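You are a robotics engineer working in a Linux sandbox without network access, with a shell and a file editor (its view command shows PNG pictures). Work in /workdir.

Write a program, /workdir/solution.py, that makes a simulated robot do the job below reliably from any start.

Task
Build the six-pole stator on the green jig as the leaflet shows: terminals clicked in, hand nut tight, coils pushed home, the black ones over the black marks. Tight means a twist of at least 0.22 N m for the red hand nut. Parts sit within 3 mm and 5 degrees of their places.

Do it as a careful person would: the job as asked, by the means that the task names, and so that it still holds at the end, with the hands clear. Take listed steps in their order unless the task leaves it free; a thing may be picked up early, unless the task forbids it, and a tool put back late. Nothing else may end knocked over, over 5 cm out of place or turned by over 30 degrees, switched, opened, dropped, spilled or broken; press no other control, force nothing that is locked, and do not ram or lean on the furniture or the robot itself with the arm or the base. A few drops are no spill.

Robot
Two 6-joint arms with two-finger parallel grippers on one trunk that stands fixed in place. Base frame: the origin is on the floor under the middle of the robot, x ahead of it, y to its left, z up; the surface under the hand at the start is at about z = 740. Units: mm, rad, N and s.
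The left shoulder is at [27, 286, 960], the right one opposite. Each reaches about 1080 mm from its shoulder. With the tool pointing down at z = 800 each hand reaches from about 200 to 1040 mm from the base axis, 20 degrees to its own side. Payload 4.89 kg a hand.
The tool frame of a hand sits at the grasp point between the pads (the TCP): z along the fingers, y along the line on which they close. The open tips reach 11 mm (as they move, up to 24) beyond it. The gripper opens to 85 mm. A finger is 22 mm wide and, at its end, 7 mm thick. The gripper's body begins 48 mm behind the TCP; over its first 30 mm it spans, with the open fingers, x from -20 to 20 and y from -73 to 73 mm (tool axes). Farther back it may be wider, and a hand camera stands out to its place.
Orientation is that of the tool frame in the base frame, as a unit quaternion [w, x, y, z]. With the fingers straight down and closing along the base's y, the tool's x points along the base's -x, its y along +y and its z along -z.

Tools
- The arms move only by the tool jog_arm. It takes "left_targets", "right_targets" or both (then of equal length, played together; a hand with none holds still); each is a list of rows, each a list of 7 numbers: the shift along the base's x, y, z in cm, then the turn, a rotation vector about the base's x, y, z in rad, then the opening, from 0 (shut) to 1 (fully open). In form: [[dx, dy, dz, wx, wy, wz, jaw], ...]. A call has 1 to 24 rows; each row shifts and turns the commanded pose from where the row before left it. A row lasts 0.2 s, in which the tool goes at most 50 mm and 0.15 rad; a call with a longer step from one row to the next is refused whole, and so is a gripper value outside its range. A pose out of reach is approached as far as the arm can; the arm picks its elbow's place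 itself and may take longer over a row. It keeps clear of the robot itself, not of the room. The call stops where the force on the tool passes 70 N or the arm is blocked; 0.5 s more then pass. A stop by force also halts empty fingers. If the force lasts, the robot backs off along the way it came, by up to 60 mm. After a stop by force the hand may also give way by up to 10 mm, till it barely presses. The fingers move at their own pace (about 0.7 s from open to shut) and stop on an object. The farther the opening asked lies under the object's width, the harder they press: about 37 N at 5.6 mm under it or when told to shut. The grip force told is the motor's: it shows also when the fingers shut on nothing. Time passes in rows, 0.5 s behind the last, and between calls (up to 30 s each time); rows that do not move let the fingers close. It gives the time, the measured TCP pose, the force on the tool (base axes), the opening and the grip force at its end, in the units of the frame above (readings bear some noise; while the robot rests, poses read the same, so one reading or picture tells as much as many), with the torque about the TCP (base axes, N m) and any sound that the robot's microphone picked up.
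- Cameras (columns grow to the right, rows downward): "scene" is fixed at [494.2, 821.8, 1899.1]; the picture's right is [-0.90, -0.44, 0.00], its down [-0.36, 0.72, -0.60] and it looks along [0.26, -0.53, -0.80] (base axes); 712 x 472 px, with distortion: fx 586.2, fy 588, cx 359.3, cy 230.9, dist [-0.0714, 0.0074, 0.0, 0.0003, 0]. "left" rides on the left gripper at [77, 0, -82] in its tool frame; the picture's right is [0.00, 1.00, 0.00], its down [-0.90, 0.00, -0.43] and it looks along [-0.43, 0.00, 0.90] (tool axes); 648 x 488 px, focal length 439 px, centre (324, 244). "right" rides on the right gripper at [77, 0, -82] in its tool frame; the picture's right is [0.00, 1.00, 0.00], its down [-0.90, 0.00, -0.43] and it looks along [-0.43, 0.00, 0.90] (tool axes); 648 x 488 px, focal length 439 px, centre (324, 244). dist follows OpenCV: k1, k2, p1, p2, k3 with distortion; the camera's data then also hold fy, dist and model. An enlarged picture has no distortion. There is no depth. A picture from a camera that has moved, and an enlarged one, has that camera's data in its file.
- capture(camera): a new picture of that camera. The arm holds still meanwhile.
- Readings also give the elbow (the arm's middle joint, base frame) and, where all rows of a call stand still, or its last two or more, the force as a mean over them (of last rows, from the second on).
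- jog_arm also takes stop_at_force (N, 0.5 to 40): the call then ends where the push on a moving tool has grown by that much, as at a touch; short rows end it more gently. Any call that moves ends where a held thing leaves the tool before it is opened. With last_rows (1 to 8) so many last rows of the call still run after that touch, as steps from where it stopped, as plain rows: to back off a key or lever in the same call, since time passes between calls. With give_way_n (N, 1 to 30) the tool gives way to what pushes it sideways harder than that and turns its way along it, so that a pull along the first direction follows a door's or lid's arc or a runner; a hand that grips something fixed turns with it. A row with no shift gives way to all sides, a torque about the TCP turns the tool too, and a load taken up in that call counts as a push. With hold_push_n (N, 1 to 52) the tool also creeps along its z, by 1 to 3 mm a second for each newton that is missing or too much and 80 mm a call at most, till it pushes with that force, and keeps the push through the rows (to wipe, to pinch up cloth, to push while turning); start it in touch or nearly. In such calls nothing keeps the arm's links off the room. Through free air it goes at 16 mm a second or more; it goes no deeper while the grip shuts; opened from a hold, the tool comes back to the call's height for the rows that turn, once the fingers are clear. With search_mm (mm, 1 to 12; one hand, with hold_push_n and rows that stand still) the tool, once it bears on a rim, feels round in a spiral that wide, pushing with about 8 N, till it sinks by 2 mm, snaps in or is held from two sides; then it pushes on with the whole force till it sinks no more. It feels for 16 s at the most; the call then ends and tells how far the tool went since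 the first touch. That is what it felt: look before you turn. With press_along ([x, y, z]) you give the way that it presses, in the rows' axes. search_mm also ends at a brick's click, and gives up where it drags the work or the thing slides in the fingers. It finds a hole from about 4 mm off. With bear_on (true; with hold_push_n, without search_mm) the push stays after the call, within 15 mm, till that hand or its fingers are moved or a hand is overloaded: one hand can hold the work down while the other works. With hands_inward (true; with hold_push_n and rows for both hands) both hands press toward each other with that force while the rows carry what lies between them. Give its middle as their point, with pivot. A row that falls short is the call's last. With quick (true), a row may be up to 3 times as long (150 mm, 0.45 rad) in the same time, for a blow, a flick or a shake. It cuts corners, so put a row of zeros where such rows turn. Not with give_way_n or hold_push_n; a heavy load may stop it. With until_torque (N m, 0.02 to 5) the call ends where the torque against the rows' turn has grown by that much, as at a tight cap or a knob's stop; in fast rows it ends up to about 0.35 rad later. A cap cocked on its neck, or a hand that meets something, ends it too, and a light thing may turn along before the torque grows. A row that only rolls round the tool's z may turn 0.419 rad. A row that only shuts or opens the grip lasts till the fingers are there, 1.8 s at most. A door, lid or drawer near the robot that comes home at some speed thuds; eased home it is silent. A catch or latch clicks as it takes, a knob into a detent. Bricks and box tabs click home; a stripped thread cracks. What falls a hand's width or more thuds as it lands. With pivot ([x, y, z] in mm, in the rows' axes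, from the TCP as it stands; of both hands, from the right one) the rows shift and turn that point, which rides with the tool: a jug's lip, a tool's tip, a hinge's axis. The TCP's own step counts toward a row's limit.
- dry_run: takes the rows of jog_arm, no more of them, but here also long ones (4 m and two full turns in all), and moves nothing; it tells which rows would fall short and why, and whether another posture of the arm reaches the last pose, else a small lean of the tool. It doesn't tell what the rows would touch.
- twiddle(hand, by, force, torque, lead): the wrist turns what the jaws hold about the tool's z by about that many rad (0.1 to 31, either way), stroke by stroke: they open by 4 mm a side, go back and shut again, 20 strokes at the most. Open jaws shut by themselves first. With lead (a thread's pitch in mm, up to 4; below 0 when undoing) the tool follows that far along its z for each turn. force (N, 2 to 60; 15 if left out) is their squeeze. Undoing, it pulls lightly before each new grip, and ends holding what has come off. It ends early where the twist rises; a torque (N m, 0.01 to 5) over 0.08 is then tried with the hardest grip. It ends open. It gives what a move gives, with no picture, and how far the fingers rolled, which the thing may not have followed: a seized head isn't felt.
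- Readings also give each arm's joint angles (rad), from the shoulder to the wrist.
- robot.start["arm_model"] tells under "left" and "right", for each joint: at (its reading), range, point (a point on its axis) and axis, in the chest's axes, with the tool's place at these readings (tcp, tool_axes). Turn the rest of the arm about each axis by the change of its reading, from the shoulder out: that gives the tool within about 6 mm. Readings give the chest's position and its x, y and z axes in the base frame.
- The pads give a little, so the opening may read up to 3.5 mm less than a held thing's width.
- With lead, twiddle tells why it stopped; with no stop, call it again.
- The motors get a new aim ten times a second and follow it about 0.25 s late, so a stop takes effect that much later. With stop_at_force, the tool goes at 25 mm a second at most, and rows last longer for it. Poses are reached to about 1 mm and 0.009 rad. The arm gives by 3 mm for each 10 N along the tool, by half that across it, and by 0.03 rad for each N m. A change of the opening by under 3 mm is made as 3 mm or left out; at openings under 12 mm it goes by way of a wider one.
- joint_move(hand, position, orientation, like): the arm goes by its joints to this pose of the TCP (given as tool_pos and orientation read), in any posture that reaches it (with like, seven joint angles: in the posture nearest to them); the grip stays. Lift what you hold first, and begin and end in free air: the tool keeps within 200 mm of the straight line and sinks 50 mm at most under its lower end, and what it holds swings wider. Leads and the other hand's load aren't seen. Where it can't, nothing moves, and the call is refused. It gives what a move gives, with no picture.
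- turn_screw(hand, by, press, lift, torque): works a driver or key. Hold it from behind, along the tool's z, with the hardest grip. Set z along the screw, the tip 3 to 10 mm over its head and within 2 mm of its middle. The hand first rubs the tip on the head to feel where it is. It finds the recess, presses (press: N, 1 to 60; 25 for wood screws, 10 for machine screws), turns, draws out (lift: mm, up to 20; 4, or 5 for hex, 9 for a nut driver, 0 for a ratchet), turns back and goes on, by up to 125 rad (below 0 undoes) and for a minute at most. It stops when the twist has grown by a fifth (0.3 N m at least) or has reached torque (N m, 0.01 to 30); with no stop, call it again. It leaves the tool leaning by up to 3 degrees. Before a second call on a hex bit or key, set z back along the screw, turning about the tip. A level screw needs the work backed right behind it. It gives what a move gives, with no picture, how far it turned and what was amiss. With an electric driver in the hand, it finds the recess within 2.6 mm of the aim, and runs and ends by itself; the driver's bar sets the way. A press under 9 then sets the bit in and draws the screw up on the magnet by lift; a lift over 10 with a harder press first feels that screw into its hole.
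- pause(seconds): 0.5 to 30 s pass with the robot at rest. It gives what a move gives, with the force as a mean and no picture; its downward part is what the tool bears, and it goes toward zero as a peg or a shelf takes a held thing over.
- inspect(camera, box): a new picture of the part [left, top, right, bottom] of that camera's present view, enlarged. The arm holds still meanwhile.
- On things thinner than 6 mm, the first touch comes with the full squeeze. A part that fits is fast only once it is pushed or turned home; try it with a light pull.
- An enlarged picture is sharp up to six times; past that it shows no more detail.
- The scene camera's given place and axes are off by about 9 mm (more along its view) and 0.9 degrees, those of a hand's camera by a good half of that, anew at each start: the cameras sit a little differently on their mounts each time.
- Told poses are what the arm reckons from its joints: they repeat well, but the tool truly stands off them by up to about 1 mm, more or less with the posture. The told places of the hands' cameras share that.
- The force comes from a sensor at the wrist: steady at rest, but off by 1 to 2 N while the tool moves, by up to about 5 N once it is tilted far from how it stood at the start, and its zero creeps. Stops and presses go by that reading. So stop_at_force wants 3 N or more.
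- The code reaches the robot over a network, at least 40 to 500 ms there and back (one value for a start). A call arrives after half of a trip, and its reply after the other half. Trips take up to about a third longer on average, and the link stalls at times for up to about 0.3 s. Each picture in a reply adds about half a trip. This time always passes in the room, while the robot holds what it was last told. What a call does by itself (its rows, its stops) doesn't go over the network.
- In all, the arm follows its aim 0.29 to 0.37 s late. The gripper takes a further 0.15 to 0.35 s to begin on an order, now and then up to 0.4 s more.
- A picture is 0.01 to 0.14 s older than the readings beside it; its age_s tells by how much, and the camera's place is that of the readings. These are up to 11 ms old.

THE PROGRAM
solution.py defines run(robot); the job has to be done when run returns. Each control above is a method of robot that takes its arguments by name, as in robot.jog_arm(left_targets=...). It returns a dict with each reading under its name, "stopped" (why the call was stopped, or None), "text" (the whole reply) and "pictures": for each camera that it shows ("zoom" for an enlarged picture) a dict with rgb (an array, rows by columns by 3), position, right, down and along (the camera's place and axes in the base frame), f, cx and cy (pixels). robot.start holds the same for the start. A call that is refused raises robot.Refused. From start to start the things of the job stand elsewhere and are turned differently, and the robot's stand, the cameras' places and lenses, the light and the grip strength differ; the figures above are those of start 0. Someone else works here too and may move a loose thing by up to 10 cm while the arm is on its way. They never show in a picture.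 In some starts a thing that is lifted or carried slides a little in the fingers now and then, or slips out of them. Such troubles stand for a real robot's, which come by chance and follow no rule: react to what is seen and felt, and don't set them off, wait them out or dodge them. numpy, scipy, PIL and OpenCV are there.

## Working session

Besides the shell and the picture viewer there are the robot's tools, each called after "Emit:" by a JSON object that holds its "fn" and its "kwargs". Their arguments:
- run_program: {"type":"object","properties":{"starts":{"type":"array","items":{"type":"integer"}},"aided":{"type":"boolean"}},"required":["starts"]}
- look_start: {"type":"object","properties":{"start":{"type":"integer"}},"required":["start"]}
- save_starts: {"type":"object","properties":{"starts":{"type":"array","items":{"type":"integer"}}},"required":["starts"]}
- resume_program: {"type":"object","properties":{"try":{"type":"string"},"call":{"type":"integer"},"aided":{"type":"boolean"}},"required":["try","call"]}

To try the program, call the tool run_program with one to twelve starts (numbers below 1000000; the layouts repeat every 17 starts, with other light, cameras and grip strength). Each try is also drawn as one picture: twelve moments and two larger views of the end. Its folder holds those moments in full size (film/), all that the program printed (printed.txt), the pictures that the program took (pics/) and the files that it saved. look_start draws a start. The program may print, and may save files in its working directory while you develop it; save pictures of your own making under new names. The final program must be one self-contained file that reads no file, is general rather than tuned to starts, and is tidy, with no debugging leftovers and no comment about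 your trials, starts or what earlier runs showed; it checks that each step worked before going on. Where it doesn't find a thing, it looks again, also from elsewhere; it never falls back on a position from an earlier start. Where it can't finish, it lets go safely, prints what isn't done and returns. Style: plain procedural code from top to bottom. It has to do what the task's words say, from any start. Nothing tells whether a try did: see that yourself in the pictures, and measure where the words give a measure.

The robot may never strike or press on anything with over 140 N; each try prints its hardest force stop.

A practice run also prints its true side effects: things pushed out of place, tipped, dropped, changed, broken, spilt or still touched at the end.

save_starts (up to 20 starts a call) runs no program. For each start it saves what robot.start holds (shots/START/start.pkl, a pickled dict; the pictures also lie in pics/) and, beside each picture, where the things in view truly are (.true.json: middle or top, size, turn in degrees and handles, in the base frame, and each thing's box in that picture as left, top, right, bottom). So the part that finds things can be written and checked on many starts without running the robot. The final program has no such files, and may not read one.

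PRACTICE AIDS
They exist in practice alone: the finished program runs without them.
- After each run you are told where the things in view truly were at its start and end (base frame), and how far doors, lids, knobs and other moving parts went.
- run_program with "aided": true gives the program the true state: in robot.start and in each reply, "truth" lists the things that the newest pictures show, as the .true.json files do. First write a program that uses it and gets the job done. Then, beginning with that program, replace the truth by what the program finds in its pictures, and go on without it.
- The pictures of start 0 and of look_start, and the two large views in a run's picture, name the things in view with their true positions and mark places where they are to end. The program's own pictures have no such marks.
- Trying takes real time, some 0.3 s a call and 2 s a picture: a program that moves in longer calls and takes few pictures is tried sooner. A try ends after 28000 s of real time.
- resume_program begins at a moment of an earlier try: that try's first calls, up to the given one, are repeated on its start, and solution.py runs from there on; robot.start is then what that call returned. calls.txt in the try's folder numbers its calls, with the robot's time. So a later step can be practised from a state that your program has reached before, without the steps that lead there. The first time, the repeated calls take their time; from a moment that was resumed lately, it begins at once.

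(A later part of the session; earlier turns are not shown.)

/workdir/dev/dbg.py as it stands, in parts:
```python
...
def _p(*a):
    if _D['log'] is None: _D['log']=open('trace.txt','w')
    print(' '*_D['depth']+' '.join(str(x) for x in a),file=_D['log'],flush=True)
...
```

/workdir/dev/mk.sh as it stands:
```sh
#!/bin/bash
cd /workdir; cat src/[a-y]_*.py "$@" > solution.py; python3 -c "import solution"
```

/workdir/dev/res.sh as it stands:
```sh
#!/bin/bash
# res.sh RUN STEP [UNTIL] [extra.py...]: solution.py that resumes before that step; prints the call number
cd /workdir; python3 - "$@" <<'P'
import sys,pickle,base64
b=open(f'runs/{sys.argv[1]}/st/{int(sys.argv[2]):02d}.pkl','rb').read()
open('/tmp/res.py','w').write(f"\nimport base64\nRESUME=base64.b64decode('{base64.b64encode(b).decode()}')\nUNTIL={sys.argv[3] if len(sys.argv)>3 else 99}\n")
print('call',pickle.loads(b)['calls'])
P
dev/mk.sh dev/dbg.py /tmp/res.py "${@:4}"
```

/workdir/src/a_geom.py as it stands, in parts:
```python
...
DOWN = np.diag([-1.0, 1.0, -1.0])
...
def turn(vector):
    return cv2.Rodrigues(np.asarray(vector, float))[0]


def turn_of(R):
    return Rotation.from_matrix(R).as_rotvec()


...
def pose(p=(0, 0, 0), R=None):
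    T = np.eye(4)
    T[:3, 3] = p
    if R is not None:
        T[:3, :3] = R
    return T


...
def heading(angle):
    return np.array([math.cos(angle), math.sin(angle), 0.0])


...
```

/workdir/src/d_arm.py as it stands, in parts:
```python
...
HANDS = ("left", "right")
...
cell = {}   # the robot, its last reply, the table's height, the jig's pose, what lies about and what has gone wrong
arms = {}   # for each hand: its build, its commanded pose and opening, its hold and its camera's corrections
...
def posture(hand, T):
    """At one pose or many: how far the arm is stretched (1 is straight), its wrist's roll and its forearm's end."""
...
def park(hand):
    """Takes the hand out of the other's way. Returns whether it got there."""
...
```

```bash
cd /workdir && grep -v "fit\[" runs/019_start7/trace.txt | tail -40 | cut -c1-230
```

```text
 > true_grip <left w26.9 o39.9 c0.3 tilt0 tool[819. 246. 807.] G[ 0.   0.  19.9]> black coil t=1547.5 call=552
  held v12 black coil 0.93 slid [ 0.4 -0.1 -0.2] [ 0.1 -0.3  0.1]
 < true_grip [ 0.35  0.1  19.63] r[   0.1 -179.7   -0.2] cpu0
 #554 jog_arm left {'stop_at_force': 6.0} pos[819.3, 267.0, 806.1] F[-0.7, -0.2, -0.1] M[0.01, -0.1, 0.0] open 26.8 g28.3 stop=None 
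 held v13 black coil 0.93 slid [-0.1  0.   0.1] [0.1 0.  0.1]
< line_up [819.11 238.24 807.19] r[-127.2 -127.3   -0.5] cpu0
seated [819.11 238.24 807.19] r[-127.2 -127.3   -0.5]
#556 jog_arm left {'stop_at_force': 8.0} pos[820.7, 257.7, 807.2] F[2.8, 1.4, -0.6] M[-0.04, -0.09, 0.02] open 26.8 g28.5 stop=stopped in row 13 (left hand): the force on the tool changed by as much as was asked; the commanded pos
short 13.262888662184785
#557 jog_arm left {'stop_at_force': 14} pos[820.5, 257.5, 807.3] F[2.1, 2.4, -0.7] M[0.01, -0.17, 0.02] open 26.8 g28.9 stop=stopped in row 8 (left hand): the force on the tool changed by as much as was asked; the commanded pose n
short 14 13.07859483335848
> true_grip <left w26.9 o39.9 c0.3 tilt0 tool[819. 246. 807.] G[ 0.   0.  19.9]> black coil t=1559.5 call=557
 held v14 black coil 0.94 slid [ 0.4 -0.1 -0.3] [ 0.1 -0.3  0.1]
< true_grip [ 0.36  0.09 19.62] r[   0.1 -179.7   -0.2] cpu0
#559 jog_arm left {'stop_at_force': 20} pos[820.7, 257.2, 807.4] F[2.6, 2.7, -1.4] M[0.05, -0.19, 0.02] open 26.8 g29.0 stop=stopped in row 10 (left hand): the force on the tool changed by as much as was asked; the commanded pose 
short 20 12.89665866964792
> true_grip <left w26.9 o39.9 c0.3 tilt0 tool[819. 246. 807.] G[ 0.   0.  19.9]> black coil t=1562.7 call=559
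 held v15 black coil 0.93 slid [ 0.3 -0.1 -0.2] [ 0.2 -0.3  0. ]
< true_grip [ 0.34  0.07 19.66] r[   0.1 -179.7   -0.2] cpu0
#561 jog_arm left {'stop_at_force': 28} pos[820.7, 243.2, 807.3] F[7.3, 14.1, -2.4] M[0.16, -0.16, -0.08] open 26.8 g28.2 stop=None 
short 28 -1.131130861281819
> true_grip <left w26.9 o39.9 c0.3 tilt0 tool[819. 246. 807.] G[ 0.   0.  19.9]> black coil t=1567.4 call=561
 held v16 black coil 0.95 slid [ 2.2 -0.4 -0. ] [-0.8 10.4 -0.1]
< true_grip [ 2.16  0.37 20.22] r[  0.2 169.6  -1.2] cpu2
#563 jog_arm left {} pos[821.0, 242.7, 807.3] F[-0.6, 0.4, -0.4] M[-0.08, -0.06, -0.02] open 39.6 g0.0 stop=None 
> press_home <step black coil [-38.   0.   7.]> 7.00 t=1572.9 call=564
 #566 jog_arm left {'stop_at_force': 32.0} pos[819.5, 258.3, 807.2] F[-1.0, 4.5, -0.8] M[-0.04, -0.08, -0.08] open 16.0 g0.9 stop=stopped in row 24 (left hand): the force on the tool changed by as much as was asked; the commanded 
< press_home left cpu0
> finish <step black coil [-38.   0.   7.]> left True t=1584.8 call=568
 > seated_gap left <step black coil [-38.   0.   7.]> t=1584.8 call=568
 < seated_gap (-0.08, 0.03) cpu1
< finish True cpu1
> finish <step black coil [38.  0.  7.]> None t=1584.8 call=569
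 > seated_gap left <step black coil [38.  0.  7.]> t=1589.5 call=570
 < seated_gap (0.16, 0.01) cpu0
< finish True cpu1
> finish <step black coil [-38.   0.   7.]> None t=1589.5 call=571
 > seated_gap left <step black coil [-38.   0.   7.]> t=1592.0 call=572
 < seated_gap (-0.31, 0.01) cpu1
< finish True cpu1
```

```bash
cd /workdir && grep -n "out of reach\|its end\|fell short\|falls short" runs/01[4-7]*/trace.txt | cut -c1-330 | head -30
```

```text
runs/017_start14/trace.txt:564:   #371 jog_arm left {} pos[836.4, 93.6, 890.1] F[0.8, -0.1, 0.4] M[0.01, 0.1, 0.04] open 55.3 g30.8 stop=None left hand out of reach, approached as far as the arm can: row 3 (row 3: joint 3 at its end (1 is at the shoulder); short by 12.0 mm and 0.0 rad) | stops so far: 1, the hardest at 70 N
runs/017_start14/trace.txt:808:  #487 jog_arm left {} pos[676.9, 8.2, 911.8] F[0.7, 0.1, 0.8] M[-0.03, 0.03, 0.12] open 85.0 g0.0 stop=None left hand out of reach, approached as far as the arm can: row 24 (row 24: joint 3 at its end (1 is at the shoulder); short by 23.0 mm and 0.122 rad) | stops so far: 1, the hardest at 70 N
runs/017_start14/trace.txt:858:   #507 jog_arm left {} pos[672.9, -8.3, 856.6] F[-0.1, 0.0, -0.2] M[0.06, -0.02, 0.01] open 85.0 g0.0 stop=None left hand out of reach, approached as far as the arm can: row 1 (row 1: joint 3 at its end (1 is at the shoulder); short by 10.0 mm and 0.0 rad) | stops so far: 1, the hardest at 70 N
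runs/017_start14/trace.txt:859:   #508 jog_arm left {} pos[671.6, -7.0, 856.8] F[0.0, 1.2, 0.8] M[-0.13, -0.03, 0.04] open 85.0 g0.0 stop=None left hand out of reach, approached as far as the arm can: row 1 (row 1: joint 3 at its end (1 is at the shoulder); short by 2.0 mm and 0.105 rad) | stops so far: 1, the hardest at 70 N
runs/017_start14/trace.txt:860:   #509 jog_arm left {} pos[670.1, -5.9, 890.4] F[-0.3, 0.1, 0.5] M[-0.05, -0.04, -0.02] open 85.0 g0.0 stop=None left hand out of reach, approached as far as the arm can: row 2 (row 2: joint 3 at its end (1 is at the shoulder); short by 17.0 mm and 0.0 rad) | stops so far: 1, the hardest at 70 N
runs/017_start14/trace.txt:942:  #556 jog_arm left {} pos[642.1, -36.9, 901.3] F[0.9, 0.8, 0.7] M[-0.11, 0.05, 0.14] open 22.0 g0.0 stop=None left hand out of reach, approached as far as the arm can: row 15 (row 15: joint 3 at its end (1 is at the shoulder); short by 21.0 mm and 0.052 rad) | stops so far: 1, the hardest at 70 N
runs/017_start14/trace.txt:979:  #576 jog_arm left {} pos[629.8, -56.2, 899.2] F[0.5, 1.0, 0.5] M[-0.13, 0.03, 0.11] open 8.8 g31.6 stop=None left hand out of reach, approached as far as the arm can: row 6 (row 6: joint 3 at its end (1 is at the shoulder); short by 4.0 mm and 0.052 rad) | stops so far: 1, the hardest at 70 N
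runs/017_start14/trace.txt:982:  #577 jog_arm left {} pos[621.2, -58.4, 899.2] F[0.5, 1.4, 0.0] M[-0.12, 0.05, 0.12] open 8.8 g31.9 stop=None left hand out of reach, approached as far as the arm can: row 3 (row 3: joint 3 at its end (1 is at the shoulder); short by 8.0 mm and 0.105 rad) | stops so far: 1, the hardest at 70 N
runs/017_start14/trace.txt:985:  #578 jog_arm left {} pos[604.7, -64.2, 899.8] F[1.0, 1.4, 0.8] M[-0.22, 0.06, 0.19] open 8.8 g31.6 stop=None left hand out of reach, approached as far as the arm can: row 4 (row 4: joint 3 at its end (1 is at the shoulder); short by 8.0 mm and 0.105 rad) | stops so far: 1, the hardest at 70 N
runs/017_start14/trace.txt:988:  #579 jog_arm right {} pos[504.1, -10.1, 900.9] F[0.5, 0.9, 1.2] M[-0.13, 0.09, -0.04] open 85.0 g0.0 stop=None right hand out of reach, approached as far as the arm can: row 13 (row 13: the arm would meet the other arm; short by 7.0 mm and 0.017 rad) | stops so far: 1, the hardest at 70 N
runs/017_start14/trace.txt:989:  #580 jog_arm right {} pos[504.8, -10.0, 900.9] F[0.8, 0.5, 1.2] M[-0.12, 0.12, -0.03] open 85.0 g0.1 stop=None right hand out of reach, approached as far as the arm can: row 2 (row 2: the arm would meet the other arm; short by 1.0 mm and 0.122 rad) | stops so far: 1, the hardest at 70 N
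runs/017_start14/trace.txt:990:  #581 jog_arm right {} pos[504.8, -10.0, 900.9] F[0.5, 0.2, 1.2] M[-0.07, 0.08, -0.02] open 85.0 g0.0 stop=None right hand out of reach, approached as far as the arm can: row 1 (row 1: the arm would meet the other arm; short by 1.0 mm and 0.14 rad) | stops so far: 1, the hardest at 70 N
runs/017_start14/trace.txt:993:  #582 jog_arm right {} pos[504.6, -10.2, 910.2] F[0.7, 0.2, 0.6] M[-0.06, 0.13, -0.04] open 85.0 g0.0 stop=None right hand out of reach, approached as far as the arm can: row 1 (row 1: the arm would meet the other arm; short by 9.0 mm and 0.0 rad) | stops so far: 1, the hardest at 70 N
runs/017_start14/trace.txt:994:  #583 jog_arm right {} pos[504.6, -10.2, 910.4] F[0.5, 0.3, 0.8] M[-0.08, 0.1, -0.04] open 85.0 g0.0 stop=None right hand out of reach, approached as far as the arm can: row 1 (row 1: the arm would meet the other arm; short by 9.0 mm and 0.0 rad) | stops so far: 1, the hardest at 70 N
runs/017_start14/trace.txt:995:  #584 jog_arm right {} pos[504.6, -10.2, 910.3] F[0.2, 0.4, 0.9] M[-0.08, 0.06, -0.04] open 85.0 g0.0 stop=None right hand out of reach, approached as far as the arm can: row 1 (row 1: the arm would meet the other arm; short by 9.0 mm and 0.0 rad) | stops so far: 1, the hardest at 70 N
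runs/017_start14/trace.txt:998:  #585 jog_arm right {} pos[504.6, -10.2, 910.3] F[0.6, 0.4, 0.5] M[-0.09, 0.12, -0.04] open 85.0 g0.1 stop=None right hand out of reach, approached as far as the arm can: row 1 (row 1: the arm would meet the other arm; short by 9.0 mm and 0.0 rad) | stops so far: 1, the hardest at 70 N
runs/017_start14/trace.txt:1000:   #587 jog_arm right {} pos[504.6, -10.2, 910.3] F[0.7, 0.3, 0.9] M[-0.08, 0.13, -0.04] open 85.0 g0.1 stop=None right hand out of reach, approached as far as the arm can: row 1 (row 1: the arm would meet the other arm; short by 12.0 mm and 0.105 rad) | stops so far: 1, the hardest at 70 N
runs/017_start14/trace.txt:1001:   #588 jog_arm right {} pos[504.4, -9.1, 910.0] F[0.6, 0.0, 0.8] M[-0.04, 0.11, -0.01] open 85.0 g0.1 stop=None right hand out of reach, approached as far as the arm can: row 1 (row 1: the arm would meet the other arm; short by 2.0 mm and 0.087 rad) | stops so far: 1, the hardest at 70 N
runs/017_start14/trace.txt:1002:   #589 jog_arm right {} pos[504.4, -9.2, 910.1] F[0.8, 0.3, 0.9] M[-0.07, 0.13, -0.01] open 85.0 g0.1 stop=None right hand out of reach, approached as far as the arm can: row 1 (row 1: the arm would meet the other arm; short by 2.0 mm and 0.122 rad) | stops so far: 1, the hardest at 70 N
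runs/017_start14/trace.txt:1005:   #590 jog_arm right {} pos[504.3, -9.1, 911.1] F[0.8, 0.4, 1.6] M[-0.08, 0.13, -0.02] open 85.0 g0.0 stop=None right hand out of reach, approached as far as the arm can: row 1 (row 1: the arm would meet the other arm; short by 8.0 mm and 0.0 rad) | stops so far: 1, the hardest at 70 N
runs/017_start14/trace.txt:1006:   #591 jog_arm right {} pos[504.3, -9.1, 911.0] F[0.9, 0.5, 1.3] M[-0.1, 0.14, -0.03] open 85.0 g0.0 stop=None right hand out of reach, approached as far as the arm can: row 1 (row 1: the arm would meet the other arm; short by 9.0 mm and 0.0 rad) | stops so far: 1, the hardest at 70 N
runs/017_start14/trace.txt:1007:   #592 jog_arm right {} pos[504.3, -9.1, 911.1] F[0.6, 0.5, 1.2] M[-0.1, 0.1, -0.03] open 85.0 g0.0 stop=None right hand out of reach, approached as far as the arm can: row 1 (row 1: the arm would meet the other arm; short by 9.0 mm and 0.0 rad) | stops so far: 1, the hardest at 70 N
runs/017_start14/trace.txt:1009:  #593 jog_arm right {} pos[504.3, -9.1, 911.0] F[0.8, 0.6, 1.4] M[-0.11, 0.12, -0.02] open 85.0 g0.0 stop=None right hand out of reach, approached as far as the arm can: row 1 (row 1: the arm would meet the other arm; short by 9.0 mm and 0.0 rad) | stops so far: 1, the hardest at 70 N
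runs/017_start14/trace.txt:1010:  #595 jog_arm right {} pos[504.3, -9.1, 911.0] F[0.8, 0.7, 1.2] M[-0.13, 0.13, -0.03] open 85.0 g0.0 stop=None right hand out of reach, approached as far as the arm can: row 1 (row 1: the arm would meet the other arm; short by 9.0 mm and 0.0 rad) | stops so far: 1, the hardest at 70 N
runs/017_start14/trace.txt:1012:   #597 jog_arm right {} pos[504.3, -9.1, 911.0] F[0.8, 0.3, 1.2] M[-0.06, 0.12, -0.03] open 85.0 g0.1 stop=None right hand out of reach, approached as far as the arm can: row 1 (row 1: the arm would meet the other arm; short by 9.0 mm and 0.0 rad) | stops so far: 1, the hardest at 70 N
runs/017_start14/trace.txt:1013:   #598 jog_arm right {} pos[504.3, -9.1, 911.0] F[0.7, 0.3, 1.3] M[-0.07, 0.11, -0.03] open 85.0 g0.1 stop=None right hand out of reach, approached as far as the arm can: row 1 (row 1: the arm would meet the other arm; short by 9.0 mm and 0.0 rad) | stops so far: 1, the hardest at 70 N
runs/017_start14/trace.txt:1014:   #599 jog_arm right {} pos[504.3, -9.1, 911.0] F[0.5, 0.4, 0.9] M[-0.08, 0.08, -0.03] open 85.0 g0.0 stop=None right hand out of reach, approached as far as the arm can: row 1 (row 1: the arm would meet the other arm; short by 9.0 mm and 0.0 rad) | stops so far: 1, the hardest at 70 N
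runs/017_start14/trace.txt:1016:  #600 jog_arm right {} pos[504.3, -9.1, 911.0] F[0.7, 0.5, 1.2] M[-0.09, 0.11, -0.03] open 85.0 g0.0 stop=None right hand out of reach, approached as far as the arm can: row 1 (row 1: the arm would meet the other arm; short by 9.0 mm and 0.0 rad) | stops so far: 1, the hardest at 70 N
runs/017_start8/trace.txt:624: #430 jog_arm right {} pos[798.2, 109.2, 898.8] F[0.7, 1.0, -1.0] M[-0.15, 0.06, -0.07] open 31.7 g21.7 stop=None right hand out of reach, approached as far as the arm can: row 12 (row 12: joint 3 at its end (1 is at the shoulder); short by 26.0 mm and 0.035 rad)
```

```bash
cd /workdir && grep -v "fit\[" runs/017_start14/trace.txt | grep -n "#12[0-9] \|#14[0-5] \|pick_up <pack" | cut -c1-300; grep -v "fit\[" runs/016_start1/trace.txt | grep -n "#1[23][0-9] \|pick_up <pack" | cut -c1-300
```

```text
35: > pick_up <pack [670.9 379.1 757.2] up[-0. -0.  1.] s1.00 rise0.35> <left w64.6 o77.6 c0.2 tilt0 tool[671. 379. 772.] G[ 0.   0.  17.6]> t=154.8 call=64
61: > pick_up <pack [791.1 294.3 757.2] up[-0. -0.  1.] s1.00 rise-0.23> <left w64.6 o77.6 c0.1 tilt0 tool[791. 294. 772.] G[ 0.   0.  17.6]> t=212.2 call=88
90: > pick_up <pack [616.  -56.3 750.6] up[-0.14 -0.05  0.99] s1.00 rise0.48> <left w64.6 o77.6 c0.8 tilt8 tool[616. -59. 767.] G[ 0.   0.  19.1]> t=324.0 call=120
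91:  #123 jog_arm left {'stop_at_force': 5.0} pos[615.6, -58.7, 767.2] F[0.3, 0.3, 0.7] M[-0.06, 0.03, 0.03] open 78.4 g0.1 stop=None 
92:  #124 jog_arm left {} pos[616.8, -60.1, 775.0] F[0.5, -0.8, 8.3] M[-0.05, 0.05, 0.02] open 0.0 g21.7 stop=stopped in row 1 (left hand): the held thing left the tool; the commanded pose is now the measured one stopped in row 1 (left hand): the held thing left the tool; the commanded pose is now t
93:  #125 pause right {'seconds': 1.0} pos[429.3, -479.1, 1010.8] F[0.2, 0.2, 0.0] M[-0.05, 0.05, -0.01] open 85.0 g0.0 stop=None 
94:  #126 jog_arm left {} pos[616.6, -60.2, 774.8] F[-0.3, 0.7, -0.5] M[-0.07, -0.02, 0.01] open 77.7 g0.0 stop=None 
106: > pick_up <pack [610.2 -51.2 751.1] up[-0.15 -0.04  0.99] s1.00 rise0.01> <left w64.6 o77.6 c0.8 tilt9 tool[610. -54. 768.] G[ 0.   0.  19.1]> t=399.5 call=139
107:  #142 jog_arm left {'stop_at_force': 5.0} pos[609.6, -53.2, 767.1] F[0.6, 0.6, 0.9] M[-0.1, 0.09, 0.06] open 78.4 g0.0 stop=None 
108:  #143 jog_arm left {} pos[610.4, -55.2, 775.6] F[0.7, 0.7, 1.1] M[-0.1, 0.03, 0.02] open 0.0 g20.8 stop=stopped in row 1 (left hand): the force on the tool passed its limit at 70 N (the readings are from after the stop); the commanded pose is now the measured one stops so far: 1, the hardest at
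109:  #144 jog_arm left {} pos[610.8, -55.6, 774.9] F[0.4, 0.7, 0.7] M[-0.12, 0.06, 0.04] open 77.7 g0.0 stop=None stops so far: 1, the hardest at 70 N
110:  #145 jog_arm left {} pos[610.7, -55.5, 804.4] F[-0.2, 0.3, 0.1] M[-0.04, -0.02, 0.01] open 77.7 g0.0 stop=None stops so far: 1, the hardest at 70 N
127: > pick_up <pack [572.9 -38.6 751. ] up[-0.14  0.08  0.99] s1.00 rise-0.26> <left w64.6 o77.6 c0.8 tilt9 tool[571. -40. 766.] G[ 0.   0.  17.6]> t=471.8 call=157
161: > pick_up <pack [641.1 234.  757.2] up[-0. -0.  1.] s1.00 rise0.30> <left w64.6 o77.6 c0.0 tilt0 tool[641. 234. 772.] G[ 0.   0.  17.6]> t=522.1 call=181
36: > pick_up <pack [670.9 328.1 757.7] up[0. 0. 1.] s1.00 rise0.01> <left w64.6 o77.6 c0.2 tilt0 tool[671. 328. 773.] G[ 0.   0.  17.6]> t=162.8 call=64
62: > pick_up <pack [790.6 242.6 757.7] up[-0.  0.  1.] s1.00 rise0.50> <left w64.6 o77.6 c0.1 tilt0 tool[791. 243. 773.] G[ 0.   0.  17.6]> t=223.5 call=88
88: > pick_up <pack [641.  182.8 757.7] up[-0.  0.  1.] s1.00 rise-0.36> <left w64.6 o77.6 c0.0 tilt0 tool[641. 183. 773.] G[ 0.   0.  17.6]> t=282.1 call=112
101: > pick_up <pack [628.9 181.7 759.7] up[-0.12  0.28  0.95] s1.00 rise0.00> <left w64.6 o77.6 c1.3 tilt17 tool[624. 181. 776.] G[ 0.   0.  19.1]> t=315.2 call=127
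102:  #130 jog_arm left {'stop_at_force': 5.0} pos[623.2, 182.3, 775.1] F[-0.2, 0.1, 0.7] M[-0.01, 0.01, 0.01] open 78.4 g0.1 stop=None 
103:  #131 jog_arm left {} pos[624.8, 184.2, 777.0] F[2.2, 3.7, 2.9] M[0.1, 0.02, 0.05] open 29.2 g28.9 stop=None 
104:  #132 jog_arm left {} pos[624.8, 184.2, 777.0] F[-0.2, -0.2, -0.5] M[0.05, -0.04, 0.0] open 77.5 g0.1 stop=None 
112: > pick_up <pack [642.6 194.1 759.9] up[0.3  0.06 0.95] s1.00 rise0.00> <left w64.6 o77.6 c1.3 tilt18 tool[643. 199. 775.] G[ 0.   0.  17.6]> t=374.4 call=144
```

```bash
cd /workdir && cat > dev/x_reach.py <<'E'

def do_step(step):
    robot=cell['robot']; rng=np.random.default_rng(1)
    for hand in HANDS:
        park(hand)
    for hand in HANDS:
      for k in range(7):
        A=arms[hand]['aim']; base=arms[hand]['base']
        way=heading(rng.uniform(-0.5,0.5)); R=turn(rng.uniform(0,0.9)*heading(rng.uniform(0,6.3)))@DOWN
        Ts=[pose(np.r_[(base+way*d)[:2],900],R) for d in np.arange(500,1300,1.0)]
        st=posture(hand,np.array(Ts))[0]
        i=np.argmax(st>0.98); path=[A]+Ts[i:i+46:2]
        rows=[[*((B-A)[:3,3]/10).tolist(),*turn_of(B[:3,:3]@A[:3,:3].T).tolist(),1.0] for A,B in zip(path,path[1:])]
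        r=robot.dry_run(**{hand+'_targets':rows})
        _p(hand,k,st[i:i+46:2].round(4).tolist()); _p(r['text'][:420])
    return False
E
dev/res.sh 017_start7 13 14 dev/x_reach.py
```

```text
call 513
```

Emit:
{"fn": "resume_program", "kwargs": {"try": "017_start7", "call": 513, "aided": true}}

```text
start 7: the program ran to its end; ended at 1463 s after 21 calls; force stops 0; side effects: none; picture: runs/020_start7/film.png
truly, at the start (base frame, mm): lamination pack middle [790.0, 385.0, 756.0], turned -78.0 degrees; lamination pack middle [820.0, 530.0, 756.0], turned -110.0 degrees; lamination pack middle [940.0, 445.0, 756.0], turned -82.0 degrees; copper rivet middle [871.0, 336.0, 752.0], turned -57.0 degrees; copper rivet middle [710.0, 184.0, 752.0], turned -105.0 degrees; copper rivet middle [940.0, 45.0, 757.0], turned 33.0 degrees; copper coil middle [967.0, -263.0, 754.0], turned 29.0 degrees; copper coil middle [694.0, 297.0, 754.0], turned 25.0 degrees; black coil middle [972.0, 193.0, 754.0], turned -164.0 degrees; copper coil middle [861.0, 23.0, 754.0], turned -167.0 degrees; copper coil middle [699.0, 60.0, 754.0], turned 89.0 degrees; black coil middle [898.0, -78.0, 754.0], turned -122.0 degrees; terminal plate middle [855.0, -160.0, 757.0], turned -75.0 degrees; clamp collar middle [660.0, -84.0, 750.0], turned 117.0 degrees; brass terminal middle [818.0, 42.0, 744.0], turned -131.0 degrees; brass terminal middle [910.0, 333.0, 744.0], turned -26.0 degrees
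truly, at the end (base frame, mm): lamination pack middle [820.0, 200.0, 787.0], turned -90.0 degrees; lamination pack middle [820.0, 199.0, 782.0], turned -92.0 degrees; lamination pack middle [820.0, 199.0, 791.0], turned -90.0 degrees; copper rivet middle [841.0, 199.0, 786.0], turned -55.0 degrees; copper rivet middle [810.0, 218.0, 786.0], turned -146.0 degrees; copper coil middle [967.0, -263.0, 754.0], turned 29.0 degrees; copper coil middle [694.0, 297.0, 754.0], turned 25.0 degrees; black coil middle [819.0, 161.0, 786.0], turned -91.0 degrees; copper coil middle [832.0, 93.0, 755.0], turned -178.0 degrees; copper coil middle [699.0, 60.0, 754.0], turned 89.0 degrees; black coil middle [898.0, -78.0, 754.0], turned -122.0 degrees; terminal plate middle [820.0, 199.0, 797.0], turned -90.0 degrees; clamp collar middle [820.0, 201.0, 810.0], turned 70.0 degrees; brass terminal middle [831.0, 218.0, 804.0], turned -153.0 degrees; brass terminal middle [798.0, 199.0, 804.0], turned 135.0 degrees; brass terminal middle [831.0, 181.0, 804.0], turned 138.0 degrees
Not done: black coil
```

```bash
cd /workdir && tail -28 runs/020_start7/trace.txt | cut -c1-300
```

```text
left 0 [0.9803, 0.9827, 0.9851, 0.9875, 0.9899, 0.9923, 0.9948, 0.9972, 0.9996, 1.002, 1.0044, 1.0068, 1.0092, 1.0116, 1.014, 1.0164, 1.0188, 1.0212, 1.0236, 1.0261, 1.0285, 1.0309, 1.0333]
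left hand would fall short: row 11, 12, 13, 14, 15, 16, 17, 18, 19, 20, 21, 22, 23 (row 11: joint 3 at its end (1 is at the shoulder); short by 4.0 mm and 0.0 rad; no clear posture reaches the last pose from here; it does with the tool turned by [0.227, -0.262, -0.384] rad about the base axes)
left 1 [0.9805, 0.9829, 0.9853, 0.9877, 0.9901, 0.9925, 0.9949, 0.9973, 0.9997, 1.0021, 1.0045, 1.0069, 1.0093, 1.0117, 1.0141, 1.0165, 1.0189, 1.0213, 1.0237, 1.0261, 1.0285, 1.0309, 1.0333]
left hand would fall short: row 12, 13, 14, 15, 16, 17, 18, 19, 20, 21, 22, 23 (row 12: joint 3 at its end (1 is at the shoulder); short by 4.0 mm and 0.0 rad; no clear posture reaches the last pose from here; it does with the tool turned by [0.367, -0.367, 0.052] rad about the base axes)
left 2 [0.9812, 0.9835, 0.9859, 0.9883, 0.9907, 0.9931, 0.9955, 0.9979, 1.0003, 1.0027, 1.0051, 1.0075, 1.0099, 1.0123, 1.0147, 1.0171, 1.0195, 1.0219, 1.0243, 1.0267, 1.0291, 1.0315, 1.0339]
left hand would fall short: row 11, 12, 13, 14, 15, 16, 17, 18, 19, 20, 21, 22, 23 (row 11: joint 3 at its end (1 is at the shoulder); short by 4.0 mm and 0.0 rad; no clear posture reaches the last pose from here; it does with the tool turned by [0.367, -0.349, 0.175] rad about the base axes)
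left 3 [0.9806, 0.9831, 0.9855, 0.988, 0.9904, 0.9929, 0.9953, 0.9978, 1.0002, 1.0027, 1.0051, 1.0076, 1.01, 1.0125, 1.0149, 1.0174, 1.0198, 1.0223, 1.0247, 1.0272, 1.0296, 1.0321, 1.0345]
left hand would fall short: row 10, 11, 12, 13, 14, 15, 16, 17, 18, 19, 20, 21, 22, 23 (row 10: joint 3 at its end (1 is at the shoulder); short by 4.0 mm and 0.0 rad; no clear posture reaches the last pose from here)
left 4 [0.9802, 0.9826, 0.985, 0.9874, 0.9898, 0.9922, 0.9946, 0.9969, 0.9993, 1.0017, 1.0041, 1.0065, 1.0089, 1.0113, 1.0137, 1.0161, 1.0185, 1.0209, 1.0233, 1.0257, 1.0281, 1.0305, 1.0329]
left hand would fall short: row 11, 12, 13, 14, 15, 16, 17, 18, 19, 20, 21, 22, 23 (row 11: joint 3 at its end (1 is at the shoulder); short by 4.0 mm and 0.0 rad; no clear posture reaches the last pose from here; it does with the tool turned by [0.035, -0.506, 0.122] rad about the base axes)
left 5 [0.9807, 0.9831, 0.9856, 0.988, 0.9904, 0.9928, 0.9952, 0.9976, 1.0, 1.0024, 1.0048, 1.0072, 1.0096, 1.012, 1.0144, 1.0168, 1.0192, 1.0217, 1.0241, 1.0265, 1.0289, 1.0313, 1.0337]
left hand would fall short: row 11, 12, 13, 14, 15, 16, 17, 18, 19, 20, 21, 22, 23 (row 11: joint 3 at its end (1 is at the shoulder); short by 4.0 mm and 0.0 rad; no clear posture reaches the last pose from here; it does with the tool turned by [0.367, -0.367, 0.017] rad about the base axes)
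left 6 [0.9809, 0.9834, 0.9858, 0.9882, 0.9907, 0.9931, 0.9955, 0.998, 1.0004, 1.0028, 1.0052, 1.0077, 1.0101, 1.0125, 1.015, 1.0174, 1.0198, 1.0223, 1.0247, 1.0271, 1.0296, 1.032, 1.0344]
left hand would fall short: row 10, 11, 12, 13, 14, 15, 16, 17, 18, 19, 20, 21, 22, 23 (row 10: joint 3 at its end (1 is at the shoulder); short by 3.0 mm and 0.0 rad; no clear posture reaches the last pose from here; it does with the tool turned by [0.0, -0.524, 0.0] rad about the base axes)
right 0 [0.98, 0.9824, 0.9848, 0.9872, 0.9896, 0.992, 0.9944, 0.9968, 0.9991, 1.0015, 1.0039, 1.0063, 1.0087, 1.0111, 1.0135, 1.0159, 1.0183, 1.0207, 1.0231, 1.0255, 1.0279, 1.0302, 1.0326]
right hand would fall short: row 12, 13, 14, 15, 16, 17, 18, 19, 20, 21, 22, 23 (row 12: joint 3 at its end (1 is at the shoulder); short by 4.0 mm and 0.0 rad; no clear posture reaches the last pose from here; it does with the tool turned by [0.0, -0.471, -0.209] rad about the base axes)
right 1 [0.9803, 0.9827, 0.9851, 0.9875, 0.9899, 0.9923, 0.9947, 0.9971, 0.9995, 1.0019, 1.0043, 1.0067, 1.0091, 1.0115, 1.0139, 1.0163, 1.0187, 1.0211, 1.0235, 1.026, 1.0284, 1.0308, 1.0332]
right hand would fall short: row 12, 13, 14, 15, 16, 17, 18, 19, 20, 21, 22, 23 (row 12: joint 3 at its end (1 is at the shoulder); short by 4.0 mm and 0.0 rad; no clear posture reaches the last pose from here; it does with the tool turned by [0.349, -0.279, 0.279] rad about the base axes)
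right 2 [0.9812, 0.9836, 0.986, 0.9884, 0.9908, 0.9932, 0.9956, 0.998, 1.0005, 1.0029, 1.0053, 1.0077, 1.0101, 1.0125, 1.0149, 1.0173, 1.0197, 1.0221, 1.0246, 1.027, 1.0294, 1.0318, 1.0342]
right hand would fall short: row 11, 12, 13, 14, 15, 16, 17, 18, 19, 20, 21, 22, 23 (row 11: joint 3 at its end (1 is at the shoulder); short by 4.0 mm and 0.0 rad; no clear posture reaches the last pose from here; it does with the tool turned by [0.0, -0.524, -0.07] rad about the base axes)
right 3 [0.9801, 0.9826, 0.985, 0.9874, 0.9898, 0.9922, 0.9946, 0.9971, 0.9995, 1.0019, 1.0043, 1.0067, 1.0092, 1.0116, 1.014, 1.0164, 1.0188, 1.0213, 1.0237, 1.0261, 1.0285, 1.0309, 1.0334]
right hand would fall short: row 11, 12, 13, 14, 15, 16, 17, 18, 19, 20, 21, 22, 23 (row 11: joint 3 at its end (1 is at the shoulder); short by 3.0 mm and 0.0 rad; no clear posture reaches the last pose from here; it does with the tool turned by [0.367, -0.367, 0.052] rad about the base axes)
right 4 [0.9808, 0.9832, 0.9857, 0.9881, 0.9906, 0.993, 0.9955, 0.9979, 1.0003, 1.0028, 1.0052, 1.0077, 1.0101, 1.0126, 1.015, 1.0174, 1.0199, 1.0223, 1.0248, 1.0272, 1.0297, 1.0321, 1.0345]
right hand would fall short: row 11, 12, 13, 14, 15, 16, 17, 18, 19, 20, 21, 22, 23 (row 11: joint 3 at its end (1 is at the shoulder); short by 4.0 mm and 0.0 rad; no clear posture reaches the last pose from here)
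right 5 [0.9802, 0.9826, 0.985, 0.9875, 0.9899, 0.9923, 0.9947, 0.9971, 0.9996, 1.002, 1.0044, 1.0068, 1.0092, 1.0117, 1.0141, 1.0165, 1.0189, 1.0213, 1.0238, 1.0262, 1.0286, 1.031, 1.0335]
right hand would fall short: row 11, 12, 13, 14, 15, 16, 17, 18, 19, 20, 21, 22, 23 (row 11: joint 3 at its end (1 is at the shoulder); short by 3.0 mm and 0.0 rad; no clear posture reaches the last pose from here; it does with the tool turned by [0.017, -0.471, 0.227] rad about the base axes)
right 6 [0.9804, 0.9828, 0.9852, 0.9876, 0.9901, 0.9925, 0.9949, 0.9973, 0.9997, 1.0022, 1.0046, 1.007, 1.0094, 1.0118, 1.0143, 1.0167, 1.0191, 1.0215, 1.024, 1.0264, 1.0288, 1.0312, 1.0337]
right hand would fall short: row 11, 12, 13, 14, 15, 16, 17, 18, 19, 20, 21, 22, 23 (row 11: joint 3 at its end (1 is at the shoulder); short by 3.0 mm and 0.0 rad; no clear posture reaches the last pose from here; it does with the tool turned by [-0.314, -0.314, -0.279] rad about the base axes)
```

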